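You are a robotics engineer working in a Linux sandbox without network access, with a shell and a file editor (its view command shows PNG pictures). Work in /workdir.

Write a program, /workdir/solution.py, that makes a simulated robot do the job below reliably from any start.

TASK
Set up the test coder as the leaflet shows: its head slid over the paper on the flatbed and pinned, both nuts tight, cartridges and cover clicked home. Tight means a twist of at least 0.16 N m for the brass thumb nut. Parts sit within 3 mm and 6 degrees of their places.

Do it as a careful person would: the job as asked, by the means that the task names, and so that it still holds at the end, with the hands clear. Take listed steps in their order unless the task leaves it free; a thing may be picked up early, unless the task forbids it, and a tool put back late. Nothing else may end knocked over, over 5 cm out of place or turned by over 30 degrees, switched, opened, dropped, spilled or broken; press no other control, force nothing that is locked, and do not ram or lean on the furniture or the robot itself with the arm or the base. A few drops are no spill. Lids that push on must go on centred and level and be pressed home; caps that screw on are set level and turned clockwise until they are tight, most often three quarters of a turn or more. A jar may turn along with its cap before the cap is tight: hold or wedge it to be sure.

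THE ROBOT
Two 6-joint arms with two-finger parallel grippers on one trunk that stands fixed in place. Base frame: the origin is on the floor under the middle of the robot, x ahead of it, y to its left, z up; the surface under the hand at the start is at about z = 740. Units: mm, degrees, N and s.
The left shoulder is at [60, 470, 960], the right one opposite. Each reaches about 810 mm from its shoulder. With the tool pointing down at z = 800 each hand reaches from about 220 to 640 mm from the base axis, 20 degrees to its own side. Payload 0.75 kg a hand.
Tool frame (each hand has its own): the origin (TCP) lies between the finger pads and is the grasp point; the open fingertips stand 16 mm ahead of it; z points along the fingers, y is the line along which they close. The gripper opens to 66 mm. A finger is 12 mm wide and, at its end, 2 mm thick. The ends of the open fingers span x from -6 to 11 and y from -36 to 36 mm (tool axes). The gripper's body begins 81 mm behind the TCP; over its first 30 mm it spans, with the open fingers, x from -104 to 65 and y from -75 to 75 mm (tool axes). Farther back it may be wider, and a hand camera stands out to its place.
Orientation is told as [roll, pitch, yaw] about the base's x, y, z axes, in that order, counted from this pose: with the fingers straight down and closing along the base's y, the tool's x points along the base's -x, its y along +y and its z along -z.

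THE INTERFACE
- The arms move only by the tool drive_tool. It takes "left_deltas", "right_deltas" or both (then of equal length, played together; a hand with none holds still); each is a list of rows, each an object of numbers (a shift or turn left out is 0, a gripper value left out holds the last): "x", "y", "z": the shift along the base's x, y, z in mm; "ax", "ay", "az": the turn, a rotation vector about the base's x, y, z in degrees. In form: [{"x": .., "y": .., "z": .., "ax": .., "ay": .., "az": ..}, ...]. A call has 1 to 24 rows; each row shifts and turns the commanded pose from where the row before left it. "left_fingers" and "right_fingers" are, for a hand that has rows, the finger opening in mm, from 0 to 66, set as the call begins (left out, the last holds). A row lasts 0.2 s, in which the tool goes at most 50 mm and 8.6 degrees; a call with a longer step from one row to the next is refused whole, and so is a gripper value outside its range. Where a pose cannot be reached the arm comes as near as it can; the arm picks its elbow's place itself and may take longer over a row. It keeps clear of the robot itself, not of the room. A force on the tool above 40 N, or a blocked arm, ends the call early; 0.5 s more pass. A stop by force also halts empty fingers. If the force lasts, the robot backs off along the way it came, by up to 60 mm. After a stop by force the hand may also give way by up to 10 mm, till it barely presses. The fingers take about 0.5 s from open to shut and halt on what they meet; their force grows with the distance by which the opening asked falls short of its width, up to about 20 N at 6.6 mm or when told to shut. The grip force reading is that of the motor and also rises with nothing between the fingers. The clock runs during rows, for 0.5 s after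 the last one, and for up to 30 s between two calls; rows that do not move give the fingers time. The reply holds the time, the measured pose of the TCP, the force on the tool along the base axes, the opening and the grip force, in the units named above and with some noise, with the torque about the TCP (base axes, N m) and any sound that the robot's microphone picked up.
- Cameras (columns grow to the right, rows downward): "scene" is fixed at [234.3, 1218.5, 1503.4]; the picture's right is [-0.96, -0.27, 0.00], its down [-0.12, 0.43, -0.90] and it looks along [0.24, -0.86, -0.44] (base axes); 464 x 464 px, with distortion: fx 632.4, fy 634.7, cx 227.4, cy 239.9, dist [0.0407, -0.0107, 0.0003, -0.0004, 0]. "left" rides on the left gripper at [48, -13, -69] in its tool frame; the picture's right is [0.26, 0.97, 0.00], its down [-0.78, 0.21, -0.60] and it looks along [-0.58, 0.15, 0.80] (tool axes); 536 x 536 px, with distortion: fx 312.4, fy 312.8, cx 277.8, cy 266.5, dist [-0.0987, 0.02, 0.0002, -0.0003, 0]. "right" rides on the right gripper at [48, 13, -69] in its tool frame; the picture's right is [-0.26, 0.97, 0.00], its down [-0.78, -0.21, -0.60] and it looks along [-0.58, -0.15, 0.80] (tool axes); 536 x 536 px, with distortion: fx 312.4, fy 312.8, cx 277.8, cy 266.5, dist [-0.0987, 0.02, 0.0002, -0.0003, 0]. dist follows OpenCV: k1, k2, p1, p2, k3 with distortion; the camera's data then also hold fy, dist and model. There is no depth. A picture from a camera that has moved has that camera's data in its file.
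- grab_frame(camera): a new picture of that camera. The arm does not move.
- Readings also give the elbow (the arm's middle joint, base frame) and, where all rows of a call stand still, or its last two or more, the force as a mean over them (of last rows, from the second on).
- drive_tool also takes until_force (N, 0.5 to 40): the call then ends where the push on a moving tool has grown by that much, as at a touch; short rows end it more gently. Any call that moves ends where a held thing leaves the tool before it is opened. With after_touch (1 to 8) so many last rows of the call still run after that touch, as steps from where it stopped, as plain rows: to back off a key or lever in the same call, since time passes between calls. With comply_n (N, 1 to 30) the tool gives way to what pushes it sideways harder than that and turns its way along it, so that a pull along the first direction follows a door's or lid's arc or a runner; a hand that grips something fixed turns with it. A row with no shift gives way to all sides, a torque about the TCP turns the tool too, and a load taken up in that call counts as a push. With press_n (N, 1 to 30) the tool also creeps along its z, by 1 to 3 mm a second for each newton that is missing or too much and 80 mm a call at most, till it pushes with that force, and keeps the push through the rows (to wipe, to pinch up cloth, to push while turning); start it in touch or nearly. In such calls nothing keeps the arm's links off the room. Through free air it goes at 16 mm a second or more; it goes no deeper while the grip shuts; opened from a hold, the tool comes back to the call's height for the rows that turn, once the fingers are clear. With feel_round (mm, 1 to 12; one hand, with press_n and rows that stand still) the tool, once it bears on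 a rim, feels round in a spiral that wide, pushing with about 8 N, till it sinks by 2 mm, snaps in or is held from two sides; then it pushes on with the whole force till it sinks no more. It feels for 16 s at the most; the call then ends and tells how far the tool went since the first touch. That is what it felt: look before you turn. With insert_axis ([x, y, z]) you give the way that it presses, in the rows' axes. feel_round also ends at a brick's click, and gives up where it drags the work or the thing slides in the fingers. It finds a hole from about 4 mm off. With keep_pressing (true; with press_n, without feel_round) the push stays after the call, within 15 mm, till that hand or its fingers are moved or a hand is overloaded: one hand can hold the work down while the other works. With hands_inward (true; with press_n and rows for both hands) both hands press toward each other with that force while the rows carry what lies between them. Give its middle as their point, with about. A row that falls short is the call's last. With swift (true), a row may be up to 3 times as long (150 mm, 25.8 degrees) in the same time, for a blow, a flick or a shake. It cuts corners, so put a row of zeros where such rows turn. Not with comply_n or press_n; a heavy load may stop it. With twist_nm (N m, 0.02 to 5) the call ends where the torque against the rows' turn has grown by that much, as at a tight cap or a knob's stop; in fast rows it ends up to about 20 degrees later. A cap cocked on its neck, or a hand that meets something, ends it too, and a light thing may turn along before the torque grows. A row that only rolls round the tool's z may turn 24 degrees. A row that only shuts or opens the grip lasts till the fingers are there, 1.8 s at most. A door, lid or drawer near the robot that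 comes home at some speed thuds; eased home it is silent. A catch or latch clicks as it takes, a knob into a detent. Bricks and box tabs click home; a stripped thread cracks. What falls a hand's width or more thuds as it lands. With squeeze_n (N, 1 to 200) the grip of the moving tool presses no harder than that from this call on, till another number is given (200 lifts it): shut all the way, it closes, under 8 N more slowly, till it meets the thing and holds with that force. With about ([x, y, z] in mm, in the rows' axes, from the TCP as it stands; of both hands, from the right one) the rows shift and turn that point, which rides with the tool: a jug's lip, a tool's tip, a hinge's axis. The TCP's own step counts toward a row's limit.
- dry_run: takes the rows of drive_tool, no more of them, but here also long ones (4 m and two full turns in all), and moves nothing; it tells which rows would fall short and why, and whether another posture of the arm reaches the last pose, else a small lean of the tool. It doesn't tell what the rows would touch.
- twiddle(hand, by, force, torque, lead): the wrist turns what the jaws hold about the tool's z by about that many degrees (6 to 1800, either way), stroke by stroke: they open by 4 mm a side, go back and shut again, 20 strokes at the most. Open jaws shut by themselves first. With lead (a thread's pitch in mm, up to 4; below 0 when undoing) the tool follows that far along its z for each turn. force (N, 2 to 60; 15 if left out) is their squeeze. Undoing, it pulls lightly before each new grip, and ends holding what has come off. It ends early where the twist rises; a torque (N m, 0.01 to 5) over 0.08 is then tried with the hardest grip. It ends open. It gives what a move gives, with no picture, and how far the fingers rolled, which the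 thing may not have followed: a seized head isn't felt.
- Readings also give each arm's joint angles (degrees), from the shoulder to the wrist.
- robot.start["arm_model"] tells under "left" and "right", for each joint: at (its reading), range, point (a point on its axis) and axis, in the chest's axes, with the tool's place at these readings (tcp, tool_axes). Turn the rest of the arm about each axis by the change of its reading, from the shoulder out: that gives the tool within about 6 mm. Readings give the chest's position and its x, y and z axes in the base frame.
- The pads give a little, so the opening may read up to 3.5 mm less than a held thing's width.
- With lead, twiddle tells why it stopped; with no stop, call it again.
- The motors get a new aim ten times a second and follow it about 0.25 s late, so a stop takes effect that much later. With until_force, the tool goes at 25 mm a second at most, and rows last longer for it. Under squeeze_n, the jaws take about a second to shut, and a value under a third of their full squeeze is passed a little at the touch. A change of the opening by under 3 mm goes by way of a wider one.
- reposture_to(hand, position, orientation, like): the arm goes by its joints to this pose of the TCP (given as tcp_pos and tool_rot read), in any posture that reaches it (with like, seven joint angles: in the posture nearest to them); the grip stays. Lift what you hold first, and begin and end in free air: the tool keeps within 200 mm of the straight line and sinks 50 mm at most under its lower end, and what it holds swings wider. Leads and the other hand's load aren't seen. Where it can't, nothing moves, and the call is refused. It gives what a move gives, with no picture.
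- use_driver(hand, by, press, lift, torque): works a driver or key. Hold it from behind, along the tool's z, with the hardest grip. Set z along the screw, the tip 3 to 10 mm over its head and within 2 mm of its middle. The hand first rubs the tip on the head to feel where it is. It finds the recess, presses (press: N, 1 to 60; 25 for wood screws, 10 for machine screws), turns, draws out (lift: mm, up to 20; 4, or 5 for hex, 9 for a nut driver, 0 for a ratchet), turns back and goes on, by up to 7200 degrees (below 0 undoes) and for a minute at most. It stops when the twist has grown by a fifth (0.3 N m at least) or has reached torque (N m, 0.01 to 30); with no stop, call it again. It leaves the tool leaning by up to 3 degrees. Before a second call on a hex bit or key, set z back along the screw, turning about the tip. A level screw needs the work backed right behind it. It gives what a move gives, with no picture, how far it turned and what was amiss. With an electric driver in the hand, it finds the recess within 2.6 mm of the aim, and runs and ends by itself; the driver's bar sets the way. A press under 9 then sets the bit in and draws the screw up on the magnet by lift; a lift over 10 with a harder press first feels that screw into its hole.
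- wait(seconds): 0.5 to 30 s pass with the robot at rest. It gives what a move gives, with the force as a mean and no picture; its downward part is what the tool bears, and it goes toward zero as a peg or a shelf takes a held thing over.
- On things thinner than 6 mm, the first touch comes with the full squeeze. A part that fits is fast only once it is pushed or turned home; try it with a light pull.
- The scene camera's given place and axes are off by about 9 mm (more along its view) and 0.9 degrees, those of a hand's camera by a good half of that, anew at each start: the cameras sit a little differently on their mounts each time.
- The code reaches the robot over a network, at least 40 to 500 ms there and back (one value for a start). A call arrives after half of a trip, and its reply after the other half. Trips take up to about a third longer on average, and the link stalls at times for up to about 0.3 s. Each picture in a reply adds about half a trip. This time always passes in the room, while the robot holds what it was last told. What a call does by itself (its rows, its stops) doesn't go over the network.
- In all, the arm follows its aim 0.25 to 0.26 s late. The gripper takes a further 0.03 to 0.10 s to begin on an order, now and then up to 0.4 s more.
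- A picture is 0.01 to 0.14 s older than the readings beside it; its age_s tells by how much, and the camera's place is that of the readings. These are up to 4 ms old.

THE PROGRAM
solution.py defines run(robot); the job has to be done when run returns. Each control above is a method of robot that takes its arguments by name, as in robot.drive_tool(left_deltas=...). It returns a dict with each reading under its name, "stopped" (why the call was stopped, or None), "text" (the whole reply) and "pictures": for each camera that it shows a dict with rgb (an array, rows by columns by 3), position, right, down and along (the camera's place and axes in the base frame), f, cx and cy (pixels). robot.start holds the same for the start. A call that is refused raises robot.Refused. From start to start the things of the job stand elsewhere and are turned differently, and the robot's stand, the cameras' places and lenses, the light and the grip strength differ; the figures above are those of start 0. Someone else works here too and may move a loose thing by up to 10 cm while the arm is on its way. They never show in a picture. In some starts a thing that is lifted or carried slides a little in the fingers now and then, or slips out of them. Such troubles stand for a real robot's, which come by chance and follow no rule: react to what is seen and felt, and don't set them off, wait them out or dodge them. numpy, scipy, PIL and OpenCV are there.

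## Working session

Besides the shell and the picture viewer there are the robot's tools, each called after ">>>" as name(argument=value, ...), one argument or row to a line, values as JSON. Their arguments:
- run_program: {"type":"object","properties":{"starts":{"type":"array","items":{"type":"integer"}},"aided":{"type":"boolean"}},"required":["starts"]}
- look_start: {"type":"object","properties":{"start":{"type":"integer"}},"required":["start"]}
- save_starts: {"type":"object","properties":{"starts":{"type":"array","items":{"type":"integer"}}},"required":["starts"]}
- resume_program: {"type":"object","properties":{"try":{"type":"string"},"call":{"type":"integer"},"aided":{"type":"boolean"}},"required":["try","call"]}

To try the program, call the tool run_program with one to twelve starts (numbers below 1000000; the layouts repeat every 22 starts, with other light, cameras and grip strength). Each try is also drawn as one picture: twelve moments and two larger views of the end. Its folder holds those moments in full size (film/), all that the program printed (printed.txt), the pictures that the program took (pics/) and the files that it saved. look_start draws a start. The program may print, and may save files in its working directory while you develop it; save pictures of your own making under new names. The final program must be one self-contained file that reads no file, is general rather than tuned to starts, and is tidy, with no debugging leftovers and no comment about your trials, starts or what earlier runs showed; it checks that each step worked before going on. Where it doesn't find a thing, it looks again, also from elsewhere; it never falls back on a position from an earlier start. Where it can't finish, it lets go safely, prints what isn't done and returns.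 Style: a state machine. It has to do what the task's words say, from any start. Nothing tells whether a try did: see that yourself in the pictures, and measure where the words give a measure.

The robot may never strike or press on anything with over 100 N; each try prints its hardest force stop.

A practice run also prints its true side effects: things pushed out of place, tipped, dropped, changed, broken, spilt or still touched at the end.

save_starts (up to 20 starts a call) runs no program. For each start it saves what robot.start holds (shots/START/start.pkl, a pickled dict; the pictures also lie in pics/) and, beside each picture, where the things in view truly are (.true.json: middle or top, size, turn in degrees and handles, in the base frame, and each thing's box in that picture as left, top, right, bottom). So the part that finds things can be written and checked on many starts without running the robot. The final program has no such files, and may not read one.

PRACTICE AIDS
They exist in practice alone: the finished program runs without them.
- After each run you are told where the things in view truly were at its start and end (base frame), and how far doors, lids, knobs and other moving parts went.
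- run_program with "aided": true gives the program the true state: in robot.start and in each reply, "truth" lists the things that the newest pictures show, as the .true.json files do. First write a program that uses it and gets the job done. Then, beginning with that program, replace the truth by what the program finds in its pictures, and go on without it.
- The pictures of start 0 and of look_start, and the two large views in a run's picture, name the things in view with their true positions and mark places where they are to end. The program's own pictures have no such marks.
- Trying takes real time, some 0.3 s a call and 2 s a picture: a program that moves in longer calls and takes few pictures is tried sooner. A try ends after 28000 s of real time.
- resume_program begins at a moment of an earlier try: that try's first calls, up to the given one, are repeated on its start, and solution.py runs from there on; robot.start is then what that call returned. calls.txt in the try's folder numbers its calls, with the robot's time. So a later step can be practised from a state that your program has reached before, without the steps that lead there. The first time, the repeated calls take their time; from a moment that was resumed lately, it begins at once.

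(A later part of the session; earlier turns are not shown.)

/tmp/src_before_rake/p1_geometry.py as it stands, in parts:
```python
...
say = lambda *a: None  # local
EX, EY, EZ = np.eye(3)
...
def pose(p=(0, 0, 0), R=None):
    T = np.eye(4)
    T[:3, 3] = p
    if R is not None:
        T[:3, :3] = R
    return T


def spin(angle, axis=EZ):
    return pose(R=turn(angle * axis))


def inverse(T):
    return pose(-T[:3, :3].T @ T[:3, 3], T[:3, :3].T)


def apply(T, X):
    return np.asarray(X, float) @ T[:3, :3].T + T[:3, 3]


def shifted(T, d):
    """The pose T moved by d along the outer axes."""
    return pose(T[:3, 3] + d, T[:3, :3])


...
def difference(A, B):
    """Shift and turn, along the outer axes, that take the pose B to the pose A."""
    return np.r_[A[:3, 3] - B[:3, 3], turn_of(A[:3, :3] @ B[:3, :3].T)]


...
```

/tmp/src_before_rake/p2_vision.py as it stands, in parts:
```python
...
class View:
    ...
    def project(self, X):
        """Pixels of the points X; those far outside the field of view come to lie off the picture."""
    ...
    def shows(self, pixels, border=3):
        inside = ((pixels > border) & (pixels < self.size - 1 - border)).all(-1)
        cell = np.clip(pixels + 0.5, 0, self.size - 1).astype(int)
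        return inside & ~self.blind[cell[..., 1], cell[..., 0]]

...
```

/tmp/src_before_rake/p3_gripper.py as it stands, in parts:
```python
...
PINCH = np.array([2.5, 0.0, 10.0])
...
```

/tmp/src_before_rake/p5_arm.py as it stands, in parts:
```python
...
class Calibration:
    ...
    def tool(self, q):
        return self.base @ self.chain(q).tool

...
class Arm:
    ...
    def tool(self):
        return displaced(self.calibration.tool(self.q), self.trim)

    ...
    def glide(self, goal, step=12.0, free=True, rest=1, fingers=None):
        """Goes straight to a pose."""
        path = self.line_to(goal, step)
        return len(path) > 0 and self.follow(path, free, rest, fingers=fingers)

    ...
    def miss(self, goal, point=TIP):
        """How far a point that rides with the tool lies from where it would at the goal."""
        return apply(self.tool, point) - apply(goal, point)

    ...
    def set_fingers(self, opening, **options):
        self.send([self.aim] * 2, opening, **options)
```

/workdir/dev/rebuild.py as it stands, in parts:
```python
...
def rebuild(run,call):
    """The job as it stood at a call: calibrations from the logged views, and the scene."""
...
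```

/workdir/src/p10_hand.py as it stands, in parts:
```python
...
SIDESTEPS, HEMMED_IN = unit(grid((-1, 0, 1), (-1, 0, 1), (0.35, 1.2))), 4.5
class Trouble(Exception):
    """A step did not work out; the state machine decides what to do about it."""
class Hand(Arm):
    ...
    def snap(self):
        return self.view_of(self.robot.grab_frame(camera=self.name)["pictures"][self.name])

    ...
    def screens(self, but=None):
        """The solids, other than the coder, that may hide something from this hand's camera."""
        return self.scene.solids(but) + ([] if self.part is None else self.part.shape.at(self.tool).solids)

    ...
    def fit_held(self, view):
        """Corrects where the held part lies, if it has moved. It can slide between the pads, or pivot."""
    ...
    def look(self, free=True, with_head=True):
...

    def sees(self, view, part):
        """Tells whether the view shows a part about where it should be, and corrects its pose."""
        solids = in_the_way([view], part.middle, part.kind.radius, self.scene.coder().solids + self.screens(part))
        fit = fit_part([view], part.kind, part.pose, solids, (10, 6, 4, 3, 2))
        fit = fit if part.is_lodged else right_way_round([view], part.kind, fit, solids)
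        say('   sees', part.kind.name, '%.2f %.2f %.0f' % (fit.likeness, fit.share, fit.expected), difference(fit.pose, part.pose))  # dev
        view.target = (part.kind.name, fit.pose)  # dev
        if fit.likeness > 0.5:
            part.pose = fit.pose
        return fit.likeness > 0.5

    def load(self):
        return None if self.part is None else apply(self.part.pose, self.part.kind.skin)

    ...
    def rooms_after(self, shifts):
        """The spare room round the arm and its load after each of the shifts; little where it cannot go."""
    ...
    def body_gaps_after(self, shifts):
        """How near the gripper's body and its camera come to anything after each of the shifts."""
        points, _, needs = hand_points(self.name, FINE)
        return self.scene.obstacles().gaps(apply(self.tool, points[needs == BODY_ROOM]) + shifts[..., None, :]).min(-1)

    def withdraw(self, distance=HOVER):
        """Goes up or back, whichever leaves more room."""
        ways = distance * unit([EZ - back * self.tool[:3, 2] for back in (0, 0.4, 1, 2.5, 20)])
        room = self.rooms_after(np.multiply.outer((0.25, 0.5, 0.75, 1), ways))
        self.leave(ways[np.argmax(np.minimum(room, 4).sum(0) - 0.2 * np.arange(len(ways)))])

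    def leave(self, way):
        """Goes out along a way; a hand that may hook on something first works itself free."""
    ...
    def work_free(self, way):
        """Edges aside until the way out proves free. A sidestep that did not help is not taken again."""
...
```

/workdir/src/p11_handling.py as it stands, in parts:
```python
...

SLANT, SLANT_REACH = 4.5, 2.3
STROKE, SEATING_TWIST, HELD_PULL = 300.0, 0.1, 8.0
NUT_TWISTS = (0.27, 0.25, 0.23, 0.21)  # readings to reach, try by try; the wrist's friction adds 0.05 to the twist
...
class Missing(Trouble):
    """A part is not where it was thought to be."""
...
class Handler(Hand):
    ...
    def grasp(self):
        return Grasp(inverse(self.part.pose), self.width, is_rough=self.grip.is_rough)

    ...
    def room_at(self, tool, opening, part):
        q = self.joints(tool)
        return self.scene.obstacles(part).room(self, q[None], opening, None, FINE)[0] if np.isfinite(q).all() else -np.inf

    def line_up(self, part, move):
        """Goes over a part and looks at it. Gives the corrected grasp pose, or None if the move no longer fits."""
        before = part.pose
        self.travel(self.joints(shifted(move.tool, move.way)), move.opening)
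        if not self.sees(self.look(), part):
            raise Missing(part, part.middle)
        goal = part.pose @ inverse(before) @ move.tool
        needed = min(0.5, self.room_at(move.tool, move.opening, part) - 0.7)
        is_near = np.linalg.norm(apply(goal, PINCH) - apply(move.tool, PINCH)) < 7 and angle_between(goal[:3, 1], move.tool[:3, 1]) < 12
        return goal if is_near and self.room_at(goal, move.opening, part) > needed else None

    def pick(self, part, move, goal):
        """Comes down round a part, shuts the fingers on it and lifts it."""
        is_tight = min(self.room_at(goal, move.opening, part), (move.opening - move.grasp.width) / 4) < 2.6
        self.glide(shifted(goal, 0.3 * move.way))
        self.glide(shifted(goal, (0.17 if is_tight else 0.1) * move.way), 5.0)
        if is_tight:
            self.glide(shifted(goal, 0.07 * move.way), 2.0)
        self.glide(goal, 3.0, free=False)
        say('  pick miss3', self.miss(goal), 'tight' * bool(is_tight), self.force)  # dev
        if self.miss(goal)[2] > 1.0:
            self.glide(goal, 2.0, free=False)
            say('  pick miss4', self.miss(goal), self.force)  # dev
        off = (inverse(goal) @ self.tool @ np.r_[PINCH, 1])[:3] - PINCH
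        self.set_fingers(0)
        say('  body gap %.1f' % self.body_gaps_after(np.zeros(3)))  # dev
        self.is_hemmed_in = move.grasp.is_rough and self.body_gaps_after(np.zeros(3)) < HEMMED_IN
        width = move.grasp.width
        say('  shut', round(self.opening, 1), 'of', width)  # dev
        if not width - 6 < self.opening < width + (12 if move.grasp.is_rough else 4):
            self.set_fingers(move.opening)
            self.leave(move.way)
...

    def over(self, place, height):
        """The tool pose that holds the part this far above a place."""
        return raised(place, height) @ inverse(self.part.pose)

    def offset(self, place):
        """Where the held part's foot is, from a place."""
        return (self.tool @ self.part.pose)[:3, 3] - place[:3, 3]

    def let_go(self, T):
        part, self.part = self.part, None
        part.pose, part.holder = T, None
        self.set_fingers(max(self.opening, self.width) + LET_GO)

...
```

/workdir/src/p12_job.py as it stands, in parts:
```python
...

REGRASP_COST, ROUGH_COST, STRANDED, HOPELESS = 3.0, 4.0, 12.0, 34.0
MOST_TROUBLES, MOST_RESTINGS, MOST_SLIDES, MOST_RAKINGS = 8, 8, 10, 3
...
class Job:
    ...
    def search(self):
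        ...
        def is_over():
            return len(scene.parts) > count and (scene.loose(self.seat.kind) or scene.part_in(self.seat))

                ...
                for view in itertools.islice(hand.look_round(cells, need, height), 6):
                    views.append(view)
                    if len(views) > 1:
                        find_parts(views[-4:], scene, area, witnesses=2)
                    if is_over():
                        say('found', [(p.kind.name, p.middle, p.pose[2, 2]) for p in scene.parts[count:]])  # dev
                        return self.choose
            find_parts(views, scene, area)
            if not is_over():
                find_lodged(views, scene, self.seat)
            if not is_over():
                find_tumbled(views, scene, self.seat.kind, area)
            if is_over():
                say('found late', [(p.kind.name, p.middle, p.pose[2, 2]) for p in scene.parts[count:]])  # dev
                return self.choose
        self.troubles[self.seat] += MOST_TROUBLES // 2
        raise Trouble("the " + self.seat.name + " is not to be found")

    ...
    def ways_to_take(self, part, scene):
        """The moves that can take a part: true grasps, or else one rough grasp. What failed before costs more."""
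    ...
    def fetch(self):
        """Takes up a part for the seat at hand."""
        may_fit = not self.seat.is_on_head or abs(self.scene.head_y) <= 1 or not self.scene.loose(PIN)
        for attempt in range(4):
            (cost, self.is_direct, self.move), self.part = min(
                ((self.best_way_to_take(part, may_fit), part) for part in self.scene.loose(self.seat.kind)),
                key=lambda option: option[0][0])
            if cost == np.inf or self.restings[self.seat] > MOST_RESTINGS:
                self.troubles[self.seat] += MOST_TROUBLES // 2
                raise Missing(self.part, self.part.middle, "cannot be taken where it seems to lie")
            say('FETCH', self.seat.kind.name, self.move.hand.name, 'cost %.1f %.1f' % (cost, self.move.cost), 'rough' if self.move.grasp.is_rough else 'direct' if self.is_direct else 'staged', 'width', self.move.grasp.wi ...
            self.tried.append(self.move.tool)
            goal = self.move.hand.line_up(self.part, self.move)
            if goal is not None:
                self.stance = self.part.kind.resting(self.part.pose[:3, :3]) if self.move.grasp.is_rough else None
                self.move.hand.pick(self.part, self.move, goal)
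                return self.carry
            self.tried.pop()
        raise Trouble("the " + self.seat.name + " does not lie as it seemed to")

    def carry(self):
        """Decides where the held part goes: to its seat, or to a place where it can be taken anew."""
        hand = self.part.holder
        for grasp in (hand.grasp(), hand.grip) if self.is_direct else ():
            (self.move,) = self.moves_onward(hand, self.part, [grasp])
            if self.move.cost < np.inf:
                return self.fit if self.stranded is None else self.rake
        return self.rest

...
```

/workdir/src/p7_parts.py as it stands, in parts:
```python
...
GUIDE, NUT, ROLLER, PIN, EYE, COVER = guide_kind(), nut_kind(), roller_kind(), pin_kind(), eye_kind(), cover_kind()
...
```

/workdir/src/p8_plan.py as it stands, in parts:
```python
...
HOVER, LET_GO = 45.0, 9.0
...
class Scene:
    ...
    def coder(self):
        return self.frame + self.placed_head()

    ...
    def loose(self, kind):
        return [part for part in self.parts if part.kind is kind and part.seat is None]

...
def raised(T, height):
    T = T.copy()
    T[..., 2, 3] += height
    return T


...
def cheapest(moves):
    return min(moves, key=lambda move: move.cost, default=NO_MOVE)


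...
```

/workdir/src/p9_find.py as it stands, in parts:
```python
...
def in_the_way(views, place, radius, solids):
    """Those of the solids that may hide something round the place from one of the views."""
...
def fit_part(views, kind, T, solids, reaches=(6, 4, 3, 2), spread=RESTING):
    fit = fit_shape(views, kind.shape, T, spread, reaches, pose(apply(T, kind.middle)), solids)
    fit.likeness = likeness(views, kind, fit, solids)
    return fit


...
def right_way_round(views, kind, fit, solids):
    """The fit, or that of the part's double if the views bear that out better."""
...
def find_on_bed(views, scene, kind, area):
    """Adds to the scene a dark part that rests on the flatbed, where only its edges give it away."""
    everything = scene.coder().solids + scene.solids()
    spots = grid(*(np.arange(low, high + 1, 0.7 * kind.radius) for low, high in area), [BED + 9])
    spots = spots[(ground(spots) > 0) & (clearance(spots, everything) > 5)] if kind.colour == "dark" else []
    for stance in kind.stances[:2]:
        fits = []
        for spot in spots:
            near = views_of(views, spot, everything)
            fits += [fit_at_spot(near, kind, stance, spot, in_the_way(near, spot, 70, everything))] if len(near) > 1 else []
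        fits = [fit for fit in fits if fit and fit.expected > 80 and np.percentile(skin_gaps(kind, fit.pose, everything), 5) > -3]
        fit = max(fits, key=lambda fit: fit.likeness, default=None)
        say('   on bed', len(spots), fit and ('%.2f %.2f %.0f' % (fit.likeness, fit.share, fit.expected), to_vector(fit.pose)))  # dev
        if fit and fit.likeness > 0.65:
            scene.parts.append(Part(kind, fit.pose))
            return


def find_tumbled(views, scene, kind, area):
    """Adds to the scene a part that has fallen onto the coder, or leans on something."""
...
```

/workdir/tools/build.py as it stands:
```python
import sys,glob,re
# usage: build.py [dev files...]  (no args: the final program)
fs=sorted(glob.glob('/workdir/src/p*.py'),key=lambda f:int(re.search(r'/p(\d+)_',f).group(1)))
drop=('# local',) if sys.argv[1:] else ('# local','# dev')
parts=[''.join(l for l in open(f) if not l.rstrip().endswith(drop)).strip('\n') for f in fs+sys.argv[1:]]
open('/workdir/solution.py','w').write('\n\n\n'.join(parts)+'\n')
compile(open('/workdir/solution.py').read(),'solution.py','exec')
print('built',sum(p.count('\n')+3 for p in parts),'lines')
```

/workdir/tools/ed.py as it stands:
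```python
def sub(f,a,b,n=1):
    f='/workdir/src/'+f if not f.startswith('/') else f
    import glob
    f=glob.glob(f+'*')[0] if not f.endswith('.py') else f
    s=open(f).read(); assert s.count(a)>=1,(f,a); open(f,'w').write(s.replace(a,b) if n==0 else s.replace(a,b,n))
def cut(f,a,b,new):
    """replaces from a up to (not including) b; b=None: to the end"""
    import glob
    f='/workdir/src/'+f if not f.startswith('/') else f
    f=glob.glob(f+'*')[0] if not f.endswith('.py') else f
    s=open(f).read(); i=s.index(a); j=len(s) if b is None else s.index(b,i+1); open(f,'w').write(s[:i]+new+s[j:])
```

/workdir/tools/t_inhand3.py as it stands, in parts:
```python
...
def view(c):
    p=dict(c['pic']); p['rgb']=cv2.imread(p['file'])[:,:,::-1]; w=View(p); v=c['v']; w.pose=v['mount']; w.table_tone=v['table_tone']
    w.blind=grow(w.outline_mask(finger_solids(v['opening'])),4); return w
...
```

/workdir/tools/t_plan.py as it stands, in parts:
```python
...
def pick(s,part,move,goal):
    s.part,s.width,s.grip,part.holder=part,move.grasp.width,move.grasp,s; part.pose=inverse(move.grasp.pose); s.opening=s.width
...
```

```bash
cd /workdir; PYTHONPATH=tools python3 - <<'EOF'
from ed import *
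sub('p9_', "        if fit and fit.likeness > 0.65:\n", "        if fit and fit.likeness > 0.62:\n")
sub('p12_', '''            if not is_over():
                find_tumbled(views, scene, self.seat.kind, area)
''', '''            for find in (find_on_bed, find_tumbled):
                if not is_over():
                    find(views, scene, self.seat.kind, area)
''')
cut('p10_', "    def sees(self, view, part):", "    def load(", '''    def misses(self, view, part):
        """Tells whether the view shows that a part is not where it should be; if it is there, corrects its pose."""
        solids = in_the_way([view], part.middle, part.kind.radius, self.scene.coder().solids + self.screens(part))
        fit = fit_part([view], part.kind, part.pose, solids, (10, 6, 4, 3, 2))
        fit = fit if part.is_lodged else right_way_round([view], part.kind, fit, solids)
        say('   sees', part.kind.name, '%.2f %.2f %.0f' % (fit.likeness, fit.share, fit.expected), difference(fit.pose, part.pose))  # dev
        view.target = (part.kind.name, fit.pose)  # dev
        is_cut_off = not view.shows(view.project(apply(part.pose, part.kind.insides[0]))).mean() > 0.5
        if fit.likeness > 0.5 or is_cut_off and fit.share > 0.62 and fit.expected > 25:
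            part.pose = fit.pose
            return False
        return not is_cut_off or fit.expected > 25

''')
sub('p11_', "        if not self.sees(self.look(), part):\n", "        if self.misses(self.look(), part):\n")
sub('p11_', '''        if self.miss(goal)[2] > 1.0:
            self.glide(goal, 2.0, free=False)
            say('  pick miss4', self.miss(goal), self.force)  # dev
''', '''        for tolerance in (1.0, 1.8, 1.8):
            if self.miss(goal)[2] > tolerance and (tolerance == 1.0 or not self.is_blocked):
                self.glide(goal, 2.0, free=self.miss(goal)[2] > 1.8)
                say('  pick miss4', self.miss(goal), self.force)  # dev
''')
EOF
grep -n "BLOCKED" src/*.py | head -3; grep -n "def shows" -A8 src/p2_*.py; grep -h "pick miss4" runs/02[6-9]_*/say.txt | tr -d '[]' | awk '{z=$6; n++; if(z>1.8)a++; if(z>2.5)b++} END{print n,a,b}'; grep -h "pick miss3" runs/02[6-9]_*/say.txt | wc -l; grep "pick miss4" runs/02[6-9]_*/say.txt | tr -d '[]' | awk '$6>1.8' | cut -c1-120 | head -30; sed -n '/^class Relay/,$p' src/p8_*.py
```

```text
src/p5_arm.py:17:BLOCKED = 4.2
src/p5_arm.py:194:        return self.force[2] > BLOCKED
55:    def shows(self, pixels, border=3):
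56-        inside = ((pixels > border) & (pixels < self.size - 1 - border)).all(-1)
57-        cell = np.clip(pixels + 0.5, 0, self.size - 1).astype(int)
58-        return inside & ~self.blind[cell[..., 1], cell[..., 0]]
59-
60-    def outline_mask(self, shape):
61-        """The pixels that the shape covers."""
62-        mask = np.zeros(self.rgb.shape[:2], np.uint8)
63-        for corners in shape.corners:
94 10 6
607
runs/026_start51/say.txt:299   pick miss4  3.6 -1.5 11.5 -6.2  3.5  1.3
runs/026_start68/say.txt:441   pick miss4  1.5 -0.9  2.3 -4.2  1.5  1.8
runs/027_start26/say.txt:501   pick miss4 0.3 0.6 2.5 -1.9  0.6  1. 
runs/027_start4/say.txt:416   pick miss4  2.3 -0.7  5.7  9.4 -3.9 -0.6
runs/027_start4/say.txt:432   pick miss4 0.5 0.9 2.3  6.7 11.2 -1.4
runs/028_start90/say.txt:405   pick miss4 1.3 0.4 2.9 1.1 0.5 1. 
runs/029_start124/say.txt:297   pick miss4  0.1 -0.8  3.1 -3.  -2.7  1.3
runs/029_start124/say.txt:451   pick miss4 0.3 1.5 2.3  4.1  8.5 -1.9
runs/029_start139/say.txt:329   pick miss4  1.2 -0.5  3.   3.7 -1.8 -1.3
runs/029_start95/say.txt:348   pick miss4 4.  2.3 2.9 2.3 1.1 2. 
class Relay:
    """Places to set a part down so that it can be taken anew for one of the `onward` ways to seat it.

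    Where no such way can follow, a place counts by how near to upright the part rests there.
    A part in a rough grasp is set down in the `stance` in which it was taken.
    """

    DEAD_END = 20.0

    def __init__(self, scene, obstacles, kind, onward, stance=None):
        self.kind, self.obstacles = kind, obstacles
        self.onward = sorted(onward, key=lambda way: way.cost + way.grasp.cost)[:60]
        spots = free_spots(scene, obstacles, 32 if kind is ROLLER else kind.radius)
        from_robot = np.linalg.norm(apply(inverse(onward[0].hand.calibration.base), spots)[:, :2], axis=1)
        self.spots = spots[np.argsort(from_robot)[:160]]
        self.stances = [spin(heading) @ each for each in (kind.stances if stance is None else [stance])
                        for heading in range(0, 360 // (len(kind.twins) if stance is None and abs(each[2, 2]) > 0.9 else 1), 20)]
        askew = np.array([1 - stance[2, 2] for stance in self.stances]) * (kind is not PIN)
        self.dead_ends = self.DEAD_END + 10 * askew
        self.extra = 2 * askew[:, None] + (np.abs(self.spots[:, 1]) < 50 + kind.radius)
        if kind is ROLLER:
            self.extra[~lies_clear(obstacles, kind, self.stances, self.spots)] = np.inf
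        self.then = np.repeat(self.dead_ends[:, None], len(self.spots), 1)
        for way in self.onward:
            self.then = np.minimum(self.then, self.reach(way.hand, way.grasp) + way.cost + way.grasp.cost)

    def turns(self, stance, grasp):
        """The twins of a stance in which the part can be held with this grasp."""
        if grasp.is_rough:
            return stance[None]
        places = stance @ self.kind.twins
        tools = places @ grasp.pose
        return places[(np.abs(tools[:, 2, 1]) < self.kind.level_grip) & (tools[:, 2, 2] < -0.25)]

    def reach(self, hand, grasp, wanted=True):
        """For each stance and spot, what it costs the hand to hold the part there."""
        costs = np.full((len(self.stances), len(self.spots)), np.inf)
        points, spreads, needs = hand_points(hand.name)
        points = points + (grasp.width + LET_GO) * spreads
        for row, stance, columns in zip(costs, self.stances, np.broadcast_to(wanted, costs.shape)):
            tools = self.turns(stance, grasp) @ grasp.pose
            if len(tools) and columns.any():
                heights = tools[:, 2, :3] @ points.T + tools[:, 2, 3:] - needs
                is_clear = (heights[:, points[:, 2] > -15].min(1) > 0) & (heights.min(1) + self.spots[:, 2:] > 0)
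                columns = columns & is_clear.any(1)
                tools = np.repeat(tools[None], columns.sum(), 0)
                tools[..., :3, 3] += self.spots[columns, None]
                each = reach_costs(hand, tools.reshape(-1, 4, 4)).reshape(tools.shape[:2])
                row[columns] = np.where(is_clear[columns], each, np.inf).min(1)
        return costs

    def estimate(self, hand, grasp, margin):
        """The least cost of a rest and what follows it, among the places that are within the margin of the best."""
        total = self.then + self.extra
        return (self.reach(hand, grasp, total < self.then.min() + margin) + total).min()

    def best_move(self, hand, grasp):
        costs = self.reach(hand, grasp) + self.then + self.extra
        best, tried = NO_MOVE, 0
        for row, column in zip(*np.unravel_index(np.argsort(costs, axis=None)[:300], costs.shape)):
            if costs[row, column] >= best.cost - 0.7 or tried > (12 if best.cost < self.DEAD_END else 50):
                break
            places = pose(self.spots[column]) @ self.turns(self.stances[row], grasp)
            (move,) = place_moves(hand, self.obstacles, places, [grasp], 15)
            if move.cost < np.inf:
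                tried += 1
                then = [self.dead_ends[row]]
                for taker in (hand, hand.other):
                    ways = [way for way in self.onward if way.hand is taker]
                    if ways:
                        picks = pick_moves(taker, self.obstacles, self.kind, move.place, [way.grasp for way in ways])
                        then += [pick.cost + way.cost for pick, way in zip(picks, ways)]
                move.cost += min(then) + self.extra[row, column]
                best = cheapest([best, move])
        return best
```

```bash
cd /workdir; PYTHONPATH=tools python3 - <<'EOF'
from ed import *
cut('p11_', "    def pick(self, part, move, goal):", "    def over(self, place, height):", '''    def take_hold(self, part, move, goal):
        """Comes down round a part and shuts the fingers on it."""
        is_tight = min(self.room_at(goal, move.opening, part), (move.opening - move.grasp.width) / 4) < 2.6
        self.glide(shifted(goal, 0.3 * move.way))
        self.glide(shifted(goal, (0.17 if is_tight else 0.1) * move.way), 5.0)
        if is_tight:
            self.glide(shifted(goal, 0.07 * move.way), 2.0)
        self.glide(goal, 3.0, free=False)
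        say('  pick miss3', self.miss(goal), 'tight' * bool(is_tight), self.force)  # dev
        for tolerance in (1.0, 1.8, 1.8):
            if self.miss(goal)[2] > tolerance:
                self.glide(goal, 2.0, free=self.miss(goal)[2] > 1.8)
                say('  pick miss4', self.miss(goal), self.force)  # dev
        off = (inverse(goal) @ self.tool @ np.r_[PINCH, 1])[:3] - PINCH
        self.set_fingers(0)
        say('  body gap %.1f' % self.body_gaps_after(np.zeros(3)))  # dev
        self.is_hemmed_in = move.grasp.is_rough and self.body_gaps_after(np.zeros(3)) < HEMMED_IN
        width, gripped = move.grasp.width, self.opening
        say('  shut', round(self.opening, 1), 'of', width)  # dev
        if not width - 6 < gripped < width + (12 if move.grasp.is_rough else 4):
            self.set_fingers(move.opening)
            self.leave(move.way)
            if gripped < 2:
                raise Missing(part, part.middle)
            raise Trouble("the " + part.kind.name + " did not come squarely between the fingers")
        self.part, self.grip, self.width, self.held_share, part.holder = part, move.grasp, width, 0.0, self
        part.pose = shifted(inverse(move.grasp.pose), -off * (1, 0, 1))

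    def lift(self, move):
        """Lifts the gripped part and sees how it lies between the fingers."""
        if not move.grasp.is_rough:
            self.fit_held(self.snap())
        if move.grasp.is_rough or self.part.is_lodged:
            self.leave(HOVER * EZ if self.part.is_lodged else move.way)
        else:
            self.withdraw()
        self.part.is_lodged = False
        self.look()

    def drag(self, move):
        """Draws the gripped part low along the rail toward the hand's side and lets go. Tells whether that way is free."""
        height, way = self.tool[2, 3], -self.side * DRAG * EY
        self.work_free(move.way)
        if self.rooms_after(np.outer(np.linspace(0.2, 1, 5), way)).min() < 0:
            return False
        self.glide(shifted(self.tool, way), 4.0)
        self.glide(raised(self.tool, height + 1 - self.tool[2, 3]), 2.5, free=False)
        say('  DRAGGED', self.offset(move.place), self.force)  # dev
        self.let_go(shifted(move.place, self.offset(move.place) * (1, 1, 0)))
        self.withdraw()
        return True

''')
sub('p11_', "SLANT, SLANT_REACH = 4.5, 2.3\n", "DRAG, SLANT, SLANT_REACH = 70.0, 4.5, 2.3\n")
sub('p12_', '''                self.move.hand.pick(self.part, self.move, goal)
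                return self.carry
''', '''                self.move.hand.take_hold(self.part, self.move, goal)
                return self.lift
''')
sub('p12_', '''    def carry(self):''', '''    def lift(self):
        """Lifts the gripped part; one that is barely held is only dragged to where it can be taken more surely."""
        if self.move.grasp.is_rough and self.move.cost > BARELY_HELD and self.move.hand.drag(self.move):
            return self.choose
        self.move.hand.lift(self.move)
        return self.carry

    def carry(self):''')
sub('p12_', "REGRASP_COST, ROUGH_COST, STRANDED, HOPELESS = 3.0, 4.0, 12.0, 34.0", "REGRASP_COST, ROUGH_COST, BARELY_HELD, STRANDED, HOPELESS = 3.0, 4.0, 11.0, 12.0, 34.0")
sub('p12_', '''"""Takes up a part for the seat at hand."""''', '''"""Grips a part for the seat at hand."""''')
EOF
python3 tools/build.py dev/rec.py; grep -n "\.sees(\|\.pick(" src/*.py tools/t_plan.py dev/*.py; cat > tools/t_drag.py <<'EOF'
import sys; sys.path.insert(0,'/workdir/dev')
from rebuild import *
job,log,vs,M=rebuild('029_start139',324); sc=job.scene; p=sc.loose(PIN)[0]; T=p.pose
for d in ((0,0),(13,62),(13,82),(13,102),(5,82),(20,82),(-5,82)):
    for turn_ in (0,15):
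        p.pose=shifted(T,(*d,0)); p.pose=pose(p.middle)@spin(turn_)@pose(-p.middle)@p.pose
        m=cheapest(job.ways_to_take(p,sc)); print(d,turn_,'%.1f'%m.cost,m.hand and (m.hand.name,m.grasp.is_rough,m.grasp.width,getattr(m,'trial',0)))
EOF
cd tools; timeout 500 python3 t_drag.py
```

```text
built 2852 lines
dev/x_enter.py:40:    part=s.part; s.let_go(place); part.seat=seat; s.withdraw(); s.sees(s.look(),copy.copy(part))
(0, 0) 0 13.2 ('left', True, np.float64(8.0), array([  3.8, -20.5, -31.2,   2.6,   4. ,  14.4,   0.6,   0.6]))
(0, 0) 15 11.8 ('left', True, np.float64(8.0), array([ -4.5, -19.4, -31.8,  -0.3,   3.9,   7.7,   0.6,   0.6]))
(13, 62) 0 5.9 ('left', True, np.float64(8.0), array([  7.5,  -0.6, -26.1,   3.4,   2. ,  34.4,   0.5,   0.7]))
(13, 62) 15 5.5 ('left', True, np.float64(8.0), array([ -1.2,  -0.1, -29.2,   2. ,   1.6,  42.6,   0.5,   0.5]))
(13, 82) 0 5.2 ('left', True, np.float64(8.0), array([ -1.5,  -0. , -23.1,   6.8,   2.3,  40.9,   0. ,   0. ]))
(13, 82) 15 5.2 ('left', True, np.float64(8.0), array([ -3.3,   0. , -25. ,   1.5,   1.9,  28.9,   0.4,   0.4]))
(13, 102) 0 3.5 ('left', True, np.float64(20.0), array([ -4.7,  -5.5, -14.9,   8.4,   3.4,  24.4,   0.1,  -0. ]))
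(13, 102) 15 5.0 ('left', True, np.float64(8.0), array([ -3.7,  -0. , -20. ,   3.9,   1.8,  26.5,   0. ,  -0. ]))
(5, 82) 0 6.3 ('left', True, np.float64(8.0), array([ -4. ,  -4.7, -20.4,   4. ,   3.4,  34.6,   0.1,   0.1]))
(5, 82) 15 6.3 ('left', True, np.float64(8.0), array([ -6.6,  -0.3, -25.7,   3.4,   2.1,  24.1,   0.5,   0.3]))
(20, 82) 0 4.9 ('left', True, np.float64(8.0), array([ -0.8,  -0. , -26. ,   1.6,   2.4,  44. ,   0.1,   0.1]))
(20, 82) 15 5.0 ('left', True, np.float64(8.0), array([ -1.1,   0.1, -26.3,   1.1,   2.5,  26. ,   0.1,   0.2]))
(-5, 82) 0 6.4 ('left', True, np.float64(20.0), array([27.1,  5.2,  5.5, -7.8,  3.9, 33.5, -0.1, -0.1]))
(-5, 82) 15 5.1 ('left', True, np.float64(20.0), array([19.6,  7.8,  4.3, -2.8,  3.8, 29.7,  0.1,  0.2]))
```

```bash
cd /workdir; PYTHONPATH=tools python3 - <<'EOF'
from ed import *
sub('p11_', "= 70.0, 4.5, 2.3", "= 80.0, 4.5, 2.3")
sub('p12_', '''self.move.hand.drag(self.move):
            return self.choose''', '''self.move.hand.drag(self.move):
            self.restings[self.seat] += 1
            return self.choose''')
EOF
python3 tools/build.py dev/rec.py; cp -r src bak/src_030; grep -E "RAKE cost|found.*black|FETCH black.*rough" runs/029_start{136,158,92}/say.txt | cut -c1-150; grep -c EDGE runs/029_*/say.txt | tr '\n' ' '; grep EDGE runs/029_start{113,135,128,124,136,158,92}/say.txt | cut -c1-130
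```

```text
built 2853 lines
runs/029_start136/say.txt:[288] RAKE cost 7.7 q [  43.9   65.3   36.5  -35.5   31.5 -133. ] axle [ 0.   8.7 99.6]
runs/029_start136/say.txt:[314] found [('black cartridge', array([203.9, 191.3,  29.9]), np.float64(0.9999998187450561))]
runs/029_start136/say.txt:[383] FETCH black cartridge left cost 14.4 4.4 rough width 20.0 lean 39 [203.9 191.3  29.9] [-10.  -13.6 -36.6   2.3   3.4  
runs/029_start158/say.txt:[288] RAKE cost 7.2 q [  43.9   65.5   35.9  -35.2   31.6 -133.3] axle [ 0.   8.7 99.6]
runs/029_start158/say.txt:[305] RAKE cost 6.9 q [  43.9   65.5   35.7  -35.1   31.7 -133.5] axle [ 0.   8.7 99.6]
runs/029_start158/say.txt:[330] found [('black cartridge', array([207. , 200.9,   9.9]), np.float64(-0.00013723554408905182))]
runs/029_start158/say.txt:[340] RAKE cost 3.7 q [  41.8   57.8   47.6  -37.2   36.6 -132. ] axle [-17.4   4.3  98.4]
runs/029_start158/say.txt:[365] found [('black cartridge', array([214. , 264. ,   9.9]), np.float64(3.206536062602535e-05))]
runs/029_start158/say.txt:[433] FETCH black cartridge left cost 16.3 6.3 rough width 40.0 lean 43 [214.  264.    9.9] [35.6  0.1 43.4  1.3  1.9 26.  -
runs/029_start158/say.txt:[466] found late [('black cartridge', array([-69.9, 195.1,  32.5]), np.float64(-0.04049112737288532))]
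runs/029_start92/say.txt:[291] RAKE cost 7.0 q [  43.9   65.2   36.3  -35.2   31.5 -133.3] axle [ 0.   8.7 99.6]
runs/029_start92/say.txt:[316] found [('black cartridge', array([192.5, 190.8,  30. ]), np.float64(0.9999994261589465))]
runs/029_start92/say.txt:[374] FETCH black cartridge left cost 15.8 5.8 rough width 20.0 lean 29 [192.5 190.8  30. ] [-9.3 19.7 22.3 -4.3  2.4 40.8  0
runs/029_start113/say.txt:2 runs/029_start117/say.txt:2 runs/029_start124/say.txt:0 runs/029_start128/say.txt:0 runs/029_start135/say.txt:2 runs/029_start136/say.txt:0 runs/029_start139/say.txt:2 runs/029_start158/say.txt:0 runs/029_start161/say.txt:2 runs/029_start183/say.txt:0 runs/029_start92/say.txt:0 runs/029_start95/say.txt:4 runs/029_start113/say.txt:[388]   EDGE [ 5.4 -5.4  6.5] [ 4.8 -5.6  4.2] [ 4.4 -5.7  4.1] [-4.2 -3.2  0. ]
runs/029_start113/say.txt:[389]   EDGE [ 1.5 -2.  13.8] [ 3.2 -1.3 12.2] [ 2.4 -1.3 12. ] [ 6.1  4.8 -3.3]
runs/029_start135/say.txt:[323]   EDGE [ 5.4 -5.4  6.5] [ 5.6 -3.1  9.3] [ 5.9 -2.3  9.7] [ 0.1 -0.9  0.2]
runs/029_start135/say.txt:[324]   EDGE [ 1.6 -1.3 13.8] [ 1.9  0.5 16.1] [ 2.1  1.2 16.4] [ 5.4  4.1 -4.1]
```

>>> run_program(
  starts=[95,183,113,117,205,227,249,271],
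  aided=true,
)

```text
start 95: the program ran to its end; ended at 1157 s after 498 calls; force stops 0; side effects: none; picture: runs/030_start95/film.png
truly, at the start (base frame, mm): paper guide middle [351.0, -349.0, 748.0], turned -162.0 degrees; paper guide middle [626.0, -230.0, 748.0], turned -37.0 degrees; hold-down roller middle [462.0, -300.0, 760.0], turned -90.0 degrees; lock pin middle [598.0, 33.0, 750.0], turned -124.0 degrees; photo eye middle [331.0, -447.0, 764.0], turned 20.0 degrees; brass thumb nut middle [359.0, -226.0, 748.0], turned -127.0 degrees; brass thumb nut middle [309.0, -258.0, 748.0], turned -177.0 degrees; print cartridge middle [504.0, 229.0, 770.0], turned 174.0 degrees; print cartridge middle [437.0, 243.0, 770.0], turned 76.0 degrees; print cartridge middle [385.0, 346.0, 770.0], turned -110.0 degrees; head cover middle [539.0, 311.0, 765.0], turned 1.0 degrees; coder head middle [474.0, 97.0, 807.0], slid to 0.0 (shut 0.0, open 215.0)
truly, at the end (base frame, mm): paper guide middle [360.0, 11.0, 770.0], turned 90.0 degrees; paper guide middle [361.0, -111.0, 770.0], turned -90.0 degrees; hold-down roller middle [303.0, -50.0, 773.0], turned -90.0 degrees; photo eye middle [434.0, 7.0, 806.0], turned 111.0 degrees; brass thumb nut middle [345.0, -111.0, 786.0], turned 69.0 degrees; brass thumb nut middle [345.0, 11.0, 786.0], turned -32.0 degrees; head cover middle [434.0, -50.0, 833.0], turned 90.0 degrees
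truly, parts that move: coder head slides from 0 (shut) to 215 (open) mm: 0 at the start, 0 to 145.6 on the way, 144.9 at the end
The coder is set up.
calls 499 pics 104 real 1535 cpu 257

start 183: the program ran to its end; ended at 1279 s after 518 calls; force stops 0; side effects: none; picture: runs/030_start183/film.png
truly, at the start (base frame, mm): paper guide middle [351.0, -349.0, 748.0], turned -162.0 degrees; paper guide middle [626.0, -230.0, 748.0], turned -37.0 degrees; hold-down roller middle [462.0, -300.0, 760.0], turned -90.0 degrees; photo eye middle [331.0, -447.0, 764.0], turned 20.0 degrees; brass thumb nut middle [359.0, -226.0, 748.0], turned -127.0 degrees; brass thumb nut middle [309.0, -258.0, 748.0], turned -177.0 degrees; print cartridge middle [504.0, 229.0, 770.0], turned 174.0 degrees; print cartridge middle [437.0, 243.0, 770.0], turned 76.0 degrees; print cartridge middle [385.0, 346.0, 770.0], turned -110.0 degrees; head cover middle [539.0, 311.0, 765.0], turned 1.0 degrees; coder head middle [474.0, 97.0, 807.0], slid to 0.0 (shut 0.0, open 215.0)
truly, at the end (base frame, mm): paper guide middle [362.0, 12.0, 770.0], turned 90.0 degrees; paper guide middle [362.0, -110.0, 770.0], turned 90.0 degrees; hold-down roller middle [304.0, -49.0, 773.0], turned 90.0 degrees; lock pin middle [514.0, -50.0, 858.0], turned -33.0 degrees; photo eye middle [434.0, 7.0, 806.0], turned 145.0 degrees; brass thumb nut middle [345.0, 11.0, 786.0], turned -4.0 degrees; brass thumb nut middle [345.0, -111.0, 786.0], turned -35.0 degrees; head cover middle [434.0, -50.0, 833.0], turned 90.0 degrees
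truly, parts that move: coder head slides from 0 (shut) to 215 (open) mm: 0 at the start, 0 to 148.8 on the way, 145 at the end
The coder is set up.
calls 519 pics 109 real 1784 cpu 368

start 113: the program ran to its end; ended at 1229 s after 560 calls; force stops 0; side effects: none; picture: runs/030_start113/film.png
truly, at the start (base frame, mm): paper guide middle [602.0, -327.0, 748.0], turned 93.0 degrees; paper guide middle [392.0, -374.0, 748.0], turned 104.0 degrees; hold-down roller middle [462.0, -450.0, 760.0], turned -90.0 degrees; lock pin middle [600.0, -93.0, 750.0], turned 141.0 degrees; photo eye middle [333.0, -417.0, 764.0], turned -99.0 degrees; brass thumb nut middle [396.0, -518.0, 748.0], turned -112.0 degrees; brass thumb nut middle [679.0, -498.0, 748.0], turned -164.0 degrees; print cartridge middle [550.0, 103.0, 770.0], turned 32.0 degrees; print cartridge middle [348.0, 102.0, 770.0], turned -26.0 degrees; print cartridge middle [672.0, -112.0, 770.0], turned 87.0 degrees; head cover middle [432.0, 259.0, 765.0], turned -137.0 degrees; coder head middle [474.0, -53.0, 807.0], slid to 0.0 (shut 0.0, open 215.0)
truly, at the end (base frame, mm): paper guide middle [361.0, -261.0, 770.0], turned 90.0 degrees; paper guide middle [361.0, -139.0, 770.0], turned 90.0 degrees; hold-down roller middle [303.0, -201.0, 773.0], turned 90.0 degrees; lock pin middle [514.0, -200.0, 858.0], turned -161.0 degrees; photo eye middle [434.0, -143.0, 806.0], turned -130.0 degrees; brass thumb nut middle [345.0, -139.0, 786.0], turned -156.0 degrees; brass thumb nut middle [345.0, -261.0, 786.0], turned -30.0 degrees; head cover middle [434.0, -200.0, 833.0], turned 90.0 degrees; coder head middle [474.0, -198.0, 807.0], slid to 144.9 (shut 0.0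, open 215.0)
truly, parts that move: coder head slides from 0 (shut) to 215 (open) mm: 0 at the start, 0 to 145.2 on the way, 144.9 at the end
The coder is set up.
calls 561 pics 126 real 1416 cpu 200

start 117: the program ran to its end; ended at 1159 s after 495 calls; force stops 0; side effects: none; picture: runs/030_start117/film.png
truly, at the start (base frame, mm): paper guide middle [351.0, -349.0, 748.0], turned -162.0 degrees; paper guide middle [626.0, -230.0, 748.0], turned -37.0 degrees; hold-down roller middle [462.0, -300.0, 760.0], turned -90.0 degrees; lock pin middle [598.0, 33.0, 750.0], turned -124.0 degrees; photo eye middle [331.0, -447.0, 764.0], turned 20.0 degrees; brass thumb nut middle [359.0, -226.0, 748.0], turned -127.0 degrees; brass thumb nut middle [309.0, -258.0, 748.0], turned -177.0 degrees; print cartridge middle [504.0, 229.0, 770.0], turned 174.0 degrees; print cartridge middle [437.0, 243.0, 770.0], turned 76.0 degrees; print cartridge middle [385.0, 346.0, 770.0], turned -110.0 degrees; head cover middle [539.0, 311.0, 765.0], turned 1.0 degrees; coder head middle [474.0, 97.0, 807.0], slid to 0.0 (shut 0.0, open 215.0)
truly, at the end (base frame, mm): paper guide middle [361.0, 11.0, 770.0], turned -90.0 degrees; paper guide middle [361.0, -110.0, 770.0], turned -90.0 degrees; hold-down roller middle [303.0, -50.0, 773.0], turned 90.0 degrees; photo eye middle [434.0, 7.0, 806.0], turned 18.0 degrees; brass thumb nut middle [345.0, -111.0, 786.0], turned 19.0 degrees; brass thumb nut middle [345.0, 11.0, 786.0], turned -32.0 degrees; head cover middle [434.0, -50.0, 833.0], turned 90.0 degrees
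truly, parts that move: coder head slides from 0 (shut) to 215 (open) mm: 0 at the start, 0 to 146.4 on the way, 145.1 at the end
The coder is set up.
calls 496 pics 111 real 1521 cpu 253

start 205: the program ran to its end; ended at 1228 s after 490 calls; force stops 0; side effects: none; picture: runs/030_start205/film.png
truly, at the start (base frame, mm): paper guide middle [351.0, -349.0, 748.0], turned -162.0 degrees; paper guide middle [626.0, -230.0, 748.0], turned -37.0 degrees; hold-down roller middle [462.0, -300.0, 760.0], turned -90.0 degrees; photo eye middle [331.0, -447.0, 764.0], turned 20.0 degrees; brass thumb nut middle [359.0, -226.0, 748.0], turned -127.0 degrees; brass thumb nut middle [309.0, -258.0, 748.0], turned -177.0 degrees; print cartridge middle [504.0, 229.0, 770.0], turned 174.0 degrees; print cartridge middle [437.0, 243.0, 770.0], turned 76.0 degrees; print cartridge middle [385.0, 346.0, 770.0], turned -110.0 degrees; head cover middle [539.0, 311.0, 765.0], turned 1.0 degrees; coder head middle [474.0, 97.0, 807.0], slid to 0.0 (shut 0.0, open 215.0)
truly, at the end (base frame, mm): paper guide middle [361.0, 11.0, 770.0], turned -90.0 degrees; paper guide middle [362.0, -110.0, 770.0], turned -90.0 degrees; hold-down roller middle [303.0, -50.0, 773.0], turned 90.0 degrees; photo eye middle [434.0, 7.0, 806.0], turned -6.0 degrees; brass thumb nut middle [345.0, 11.0, 786.0], turned 26.0 degrees; brass thumb nut middle [345.0, -111.0, 786.0], turned -40.0 degrees; head cover middle [434.0, -50.0, 833.0], turned 90.0 degrees
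truly, parts that move: coder head slides from 0 (shut) to 215 (open) mm: 0 at the start, 0 to 145.6 on the way, 145 at the end
The coder is set up.
calls 491 pics 104 real 1619 cpu 288

start 227: the program ran to its end; ended at 1284 s after 516 calls; force stops 0; side effects: none; picture: runs/030_start227/film.png
truly, at the start (base frame, mm): paper guide middle [351.0, -349.0, 748.0], turned -162.0 degrees; paper guide middle [626.0, -230.0, 748.0], turned -37.0 degrees; hold-down roller middle [462.0, -300.0, 760.0], turned -90.0 degrees; lock pin middle [598.0, 33.0, 750.0], turned -124.0 degrees; photo eye middle [331.0, -447.0, 764.0], turned 20.0 degrees; brass thumb nut middle [359.0, -226.0, 748.0], turned -127.0 degrees; print cartridge middle [504.0, 229.0, 770.0], turned 174.0 degrees; print cartridge middle [437.0, 243.0, 770.0], turned 76.0 degrees; print cartridge middle [385.0, 346.0, 770.0], turned -110.0 degrees; head cover middle [539.0, 311.0, 765.0], turned 1.0 degrees; coder head middle [474.0, 97.0, 807.0], slid to 0.0 (shut 0.0, open 215.0)
truly, at the end (base frame, mm): paper guide middle [362.0, 11.0, 770.0], turned -90.0 degrees; paper guide middle [361.0, -111.0, 770.0], turned 89.0 degrees; hold-down roller middle [303.0, -50.0, 773.0], turned -90.0 degrees; photo eye middle [434.0, 6.0, 806.0], turned 32.0 degrees; brass thumb nut middle [345.0, -111.0, 786.0], turned -62.0 degrees; brass thumb nut middle [345.0, 11.0, 786.0], turned -30.0 degrees; head cover middle [434.0, -50.0, 833.0], turned 90.0 degrees
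truly, parts that move: coder head slides from 0 (shut) to 215 (open) mm: 0 at the start, 0 to 146.3 on the way, 145.3 at the end
The coder is set up.
calls 517 pics 107 real 1651 cpu 272

start 249: the program ran to its end; ended at 1322 s after 549 calls; force stops 0; side effects: none; picture: runs/030_start249/film.png
truly, at the start (base frame, mm): paper guide middle [351.0, -349.0, 748.0], turned -162.0 degrees; paper guide middle [626.0, -230.0, 748.0], turned -37.0 degrees; hold-down roller middle [462.0, -300.0, 760.0], turned -90.0 degrees; lock pin middle [598.0, 33.0, 750.0], turned -124.0 degrees; photo eye middle [331.0, -447.0, 764.0], turned 20.0 degrees; brass thumb nut middle [360.0, -225.0, 748.0], turned -127.0 degrees; brass thumb nut middle [309.0, -258.0, 748.0], turned -177.0 degrees; print cartridge middle [504.0, 229.0, 770.0], turned 174.0 degrees; print cartridge middle [437.0, 243.0, 770.0], turned 76.0 degrees; print cartridge middle [385.0, 347.0, 770.0], turned -110.0 degrees; head cover middle [539.0, 311.0, 765.0], turned 1.0 degrees; coder head middle [474.0, 97.0, 807.0], slid to 0.0 (shut 0.0, open 215.0)
truly, at the end (base frame, mm): paper guide middle [361.0, 12.0, 770.0], turned 90.0 degrees; paper guide middle [361.0, -110.0, 770.0], turned -90.0 degrees; hold-down roller middle [303.0, -50.0, 773.0], turned 90.0 degrees; lock pin middle [515.0, -50.0, 858.0], turned 46.0 degrees; photo eye middle [434.0, 8.0, 806.0], turned 16.0 degrees; brass thumb nut middle [345.0, 11.0, 786.0], turned -97.0 degrees; brass thumb nut middle [345.0, -111.0, 786.0], turned -41.0 degrees; head cover middle [434.0, -50.0, 833.0], turned 90.0 degrees
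truly, parts that move: coder head slides from 0 (shut) to 215 (open) mm: 0 at the start, 0 to 146.9 on the way, 144.7 at the end
The coder is set up.
calls 550 pics 110 real 1713 cpu 320

start 271: the program ran to its end; ended at 1174 s after 514 calls; force stops 0; side effects: none; picture: runs/030_start271/film.png
truly, at the start (base frame, mm): paper guide middle [351.0, -349.0, 748.0], turned -162.0 degrees; paper guide middle [626.0, -230.0, 748.0], turned -37.0 degrees; hold-down roller middle [462.0, -300.0, 760.0], turned -90.0 degrees; photo eye middle [331.0, -447.0, 764.0], turned 20.0 degrees; brass thumb nut middle [359.0, -226.0, 748.0], turned -127.0 degrees; brass thumb nut middle [309.0, -258.0, 748.0], turned -177.0 degrees; print cartridge middle [504.0, 229.0, 770.0], turned 174.0 degrees; print cartridge middle [437.0, 243.0, 770.0], turned 76.0 degrees; print cartridge middle [385.0, 346.0, 770.0], turned -110.0 degrees; head cover middle [539.0, 311.0, 765.0], turned 1.0 degrees; coder head middle [474.0, 97.0, 807.0], slid to 0.0 (shut 0.0, open 215.0)
truly, at the end (base frame, mm): paper guide middle [362.0, 12.0, 770.0], turned 89.0 degrees; paper guide middle [361.0, -111.0, 770.0], turned -90.0 degrees; hold-down roller middle [303.0, -49.0, 773.0], turned 90.0 degrees; photo eye middle [434.0, 7.0, 806.0], turned 111.0 degrees; brass thumb nut middle [345.0, 11.0, 786.0], turned -34.0 degrees; brass thumb nut middle [345.0, -111.0, 786.0], turned -39.0 degrees; head cover middle [434.0, -50.0, 833.0], turned 90.0 degrees
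truly, parts that move: coder head slides from 0 (shut) to 215 (open) mm: 0 at the start, 0 to 147 on the way, 145.1 at the end
The coder is set up.
calls 515 pics 105 real 1573 cpu 272
```

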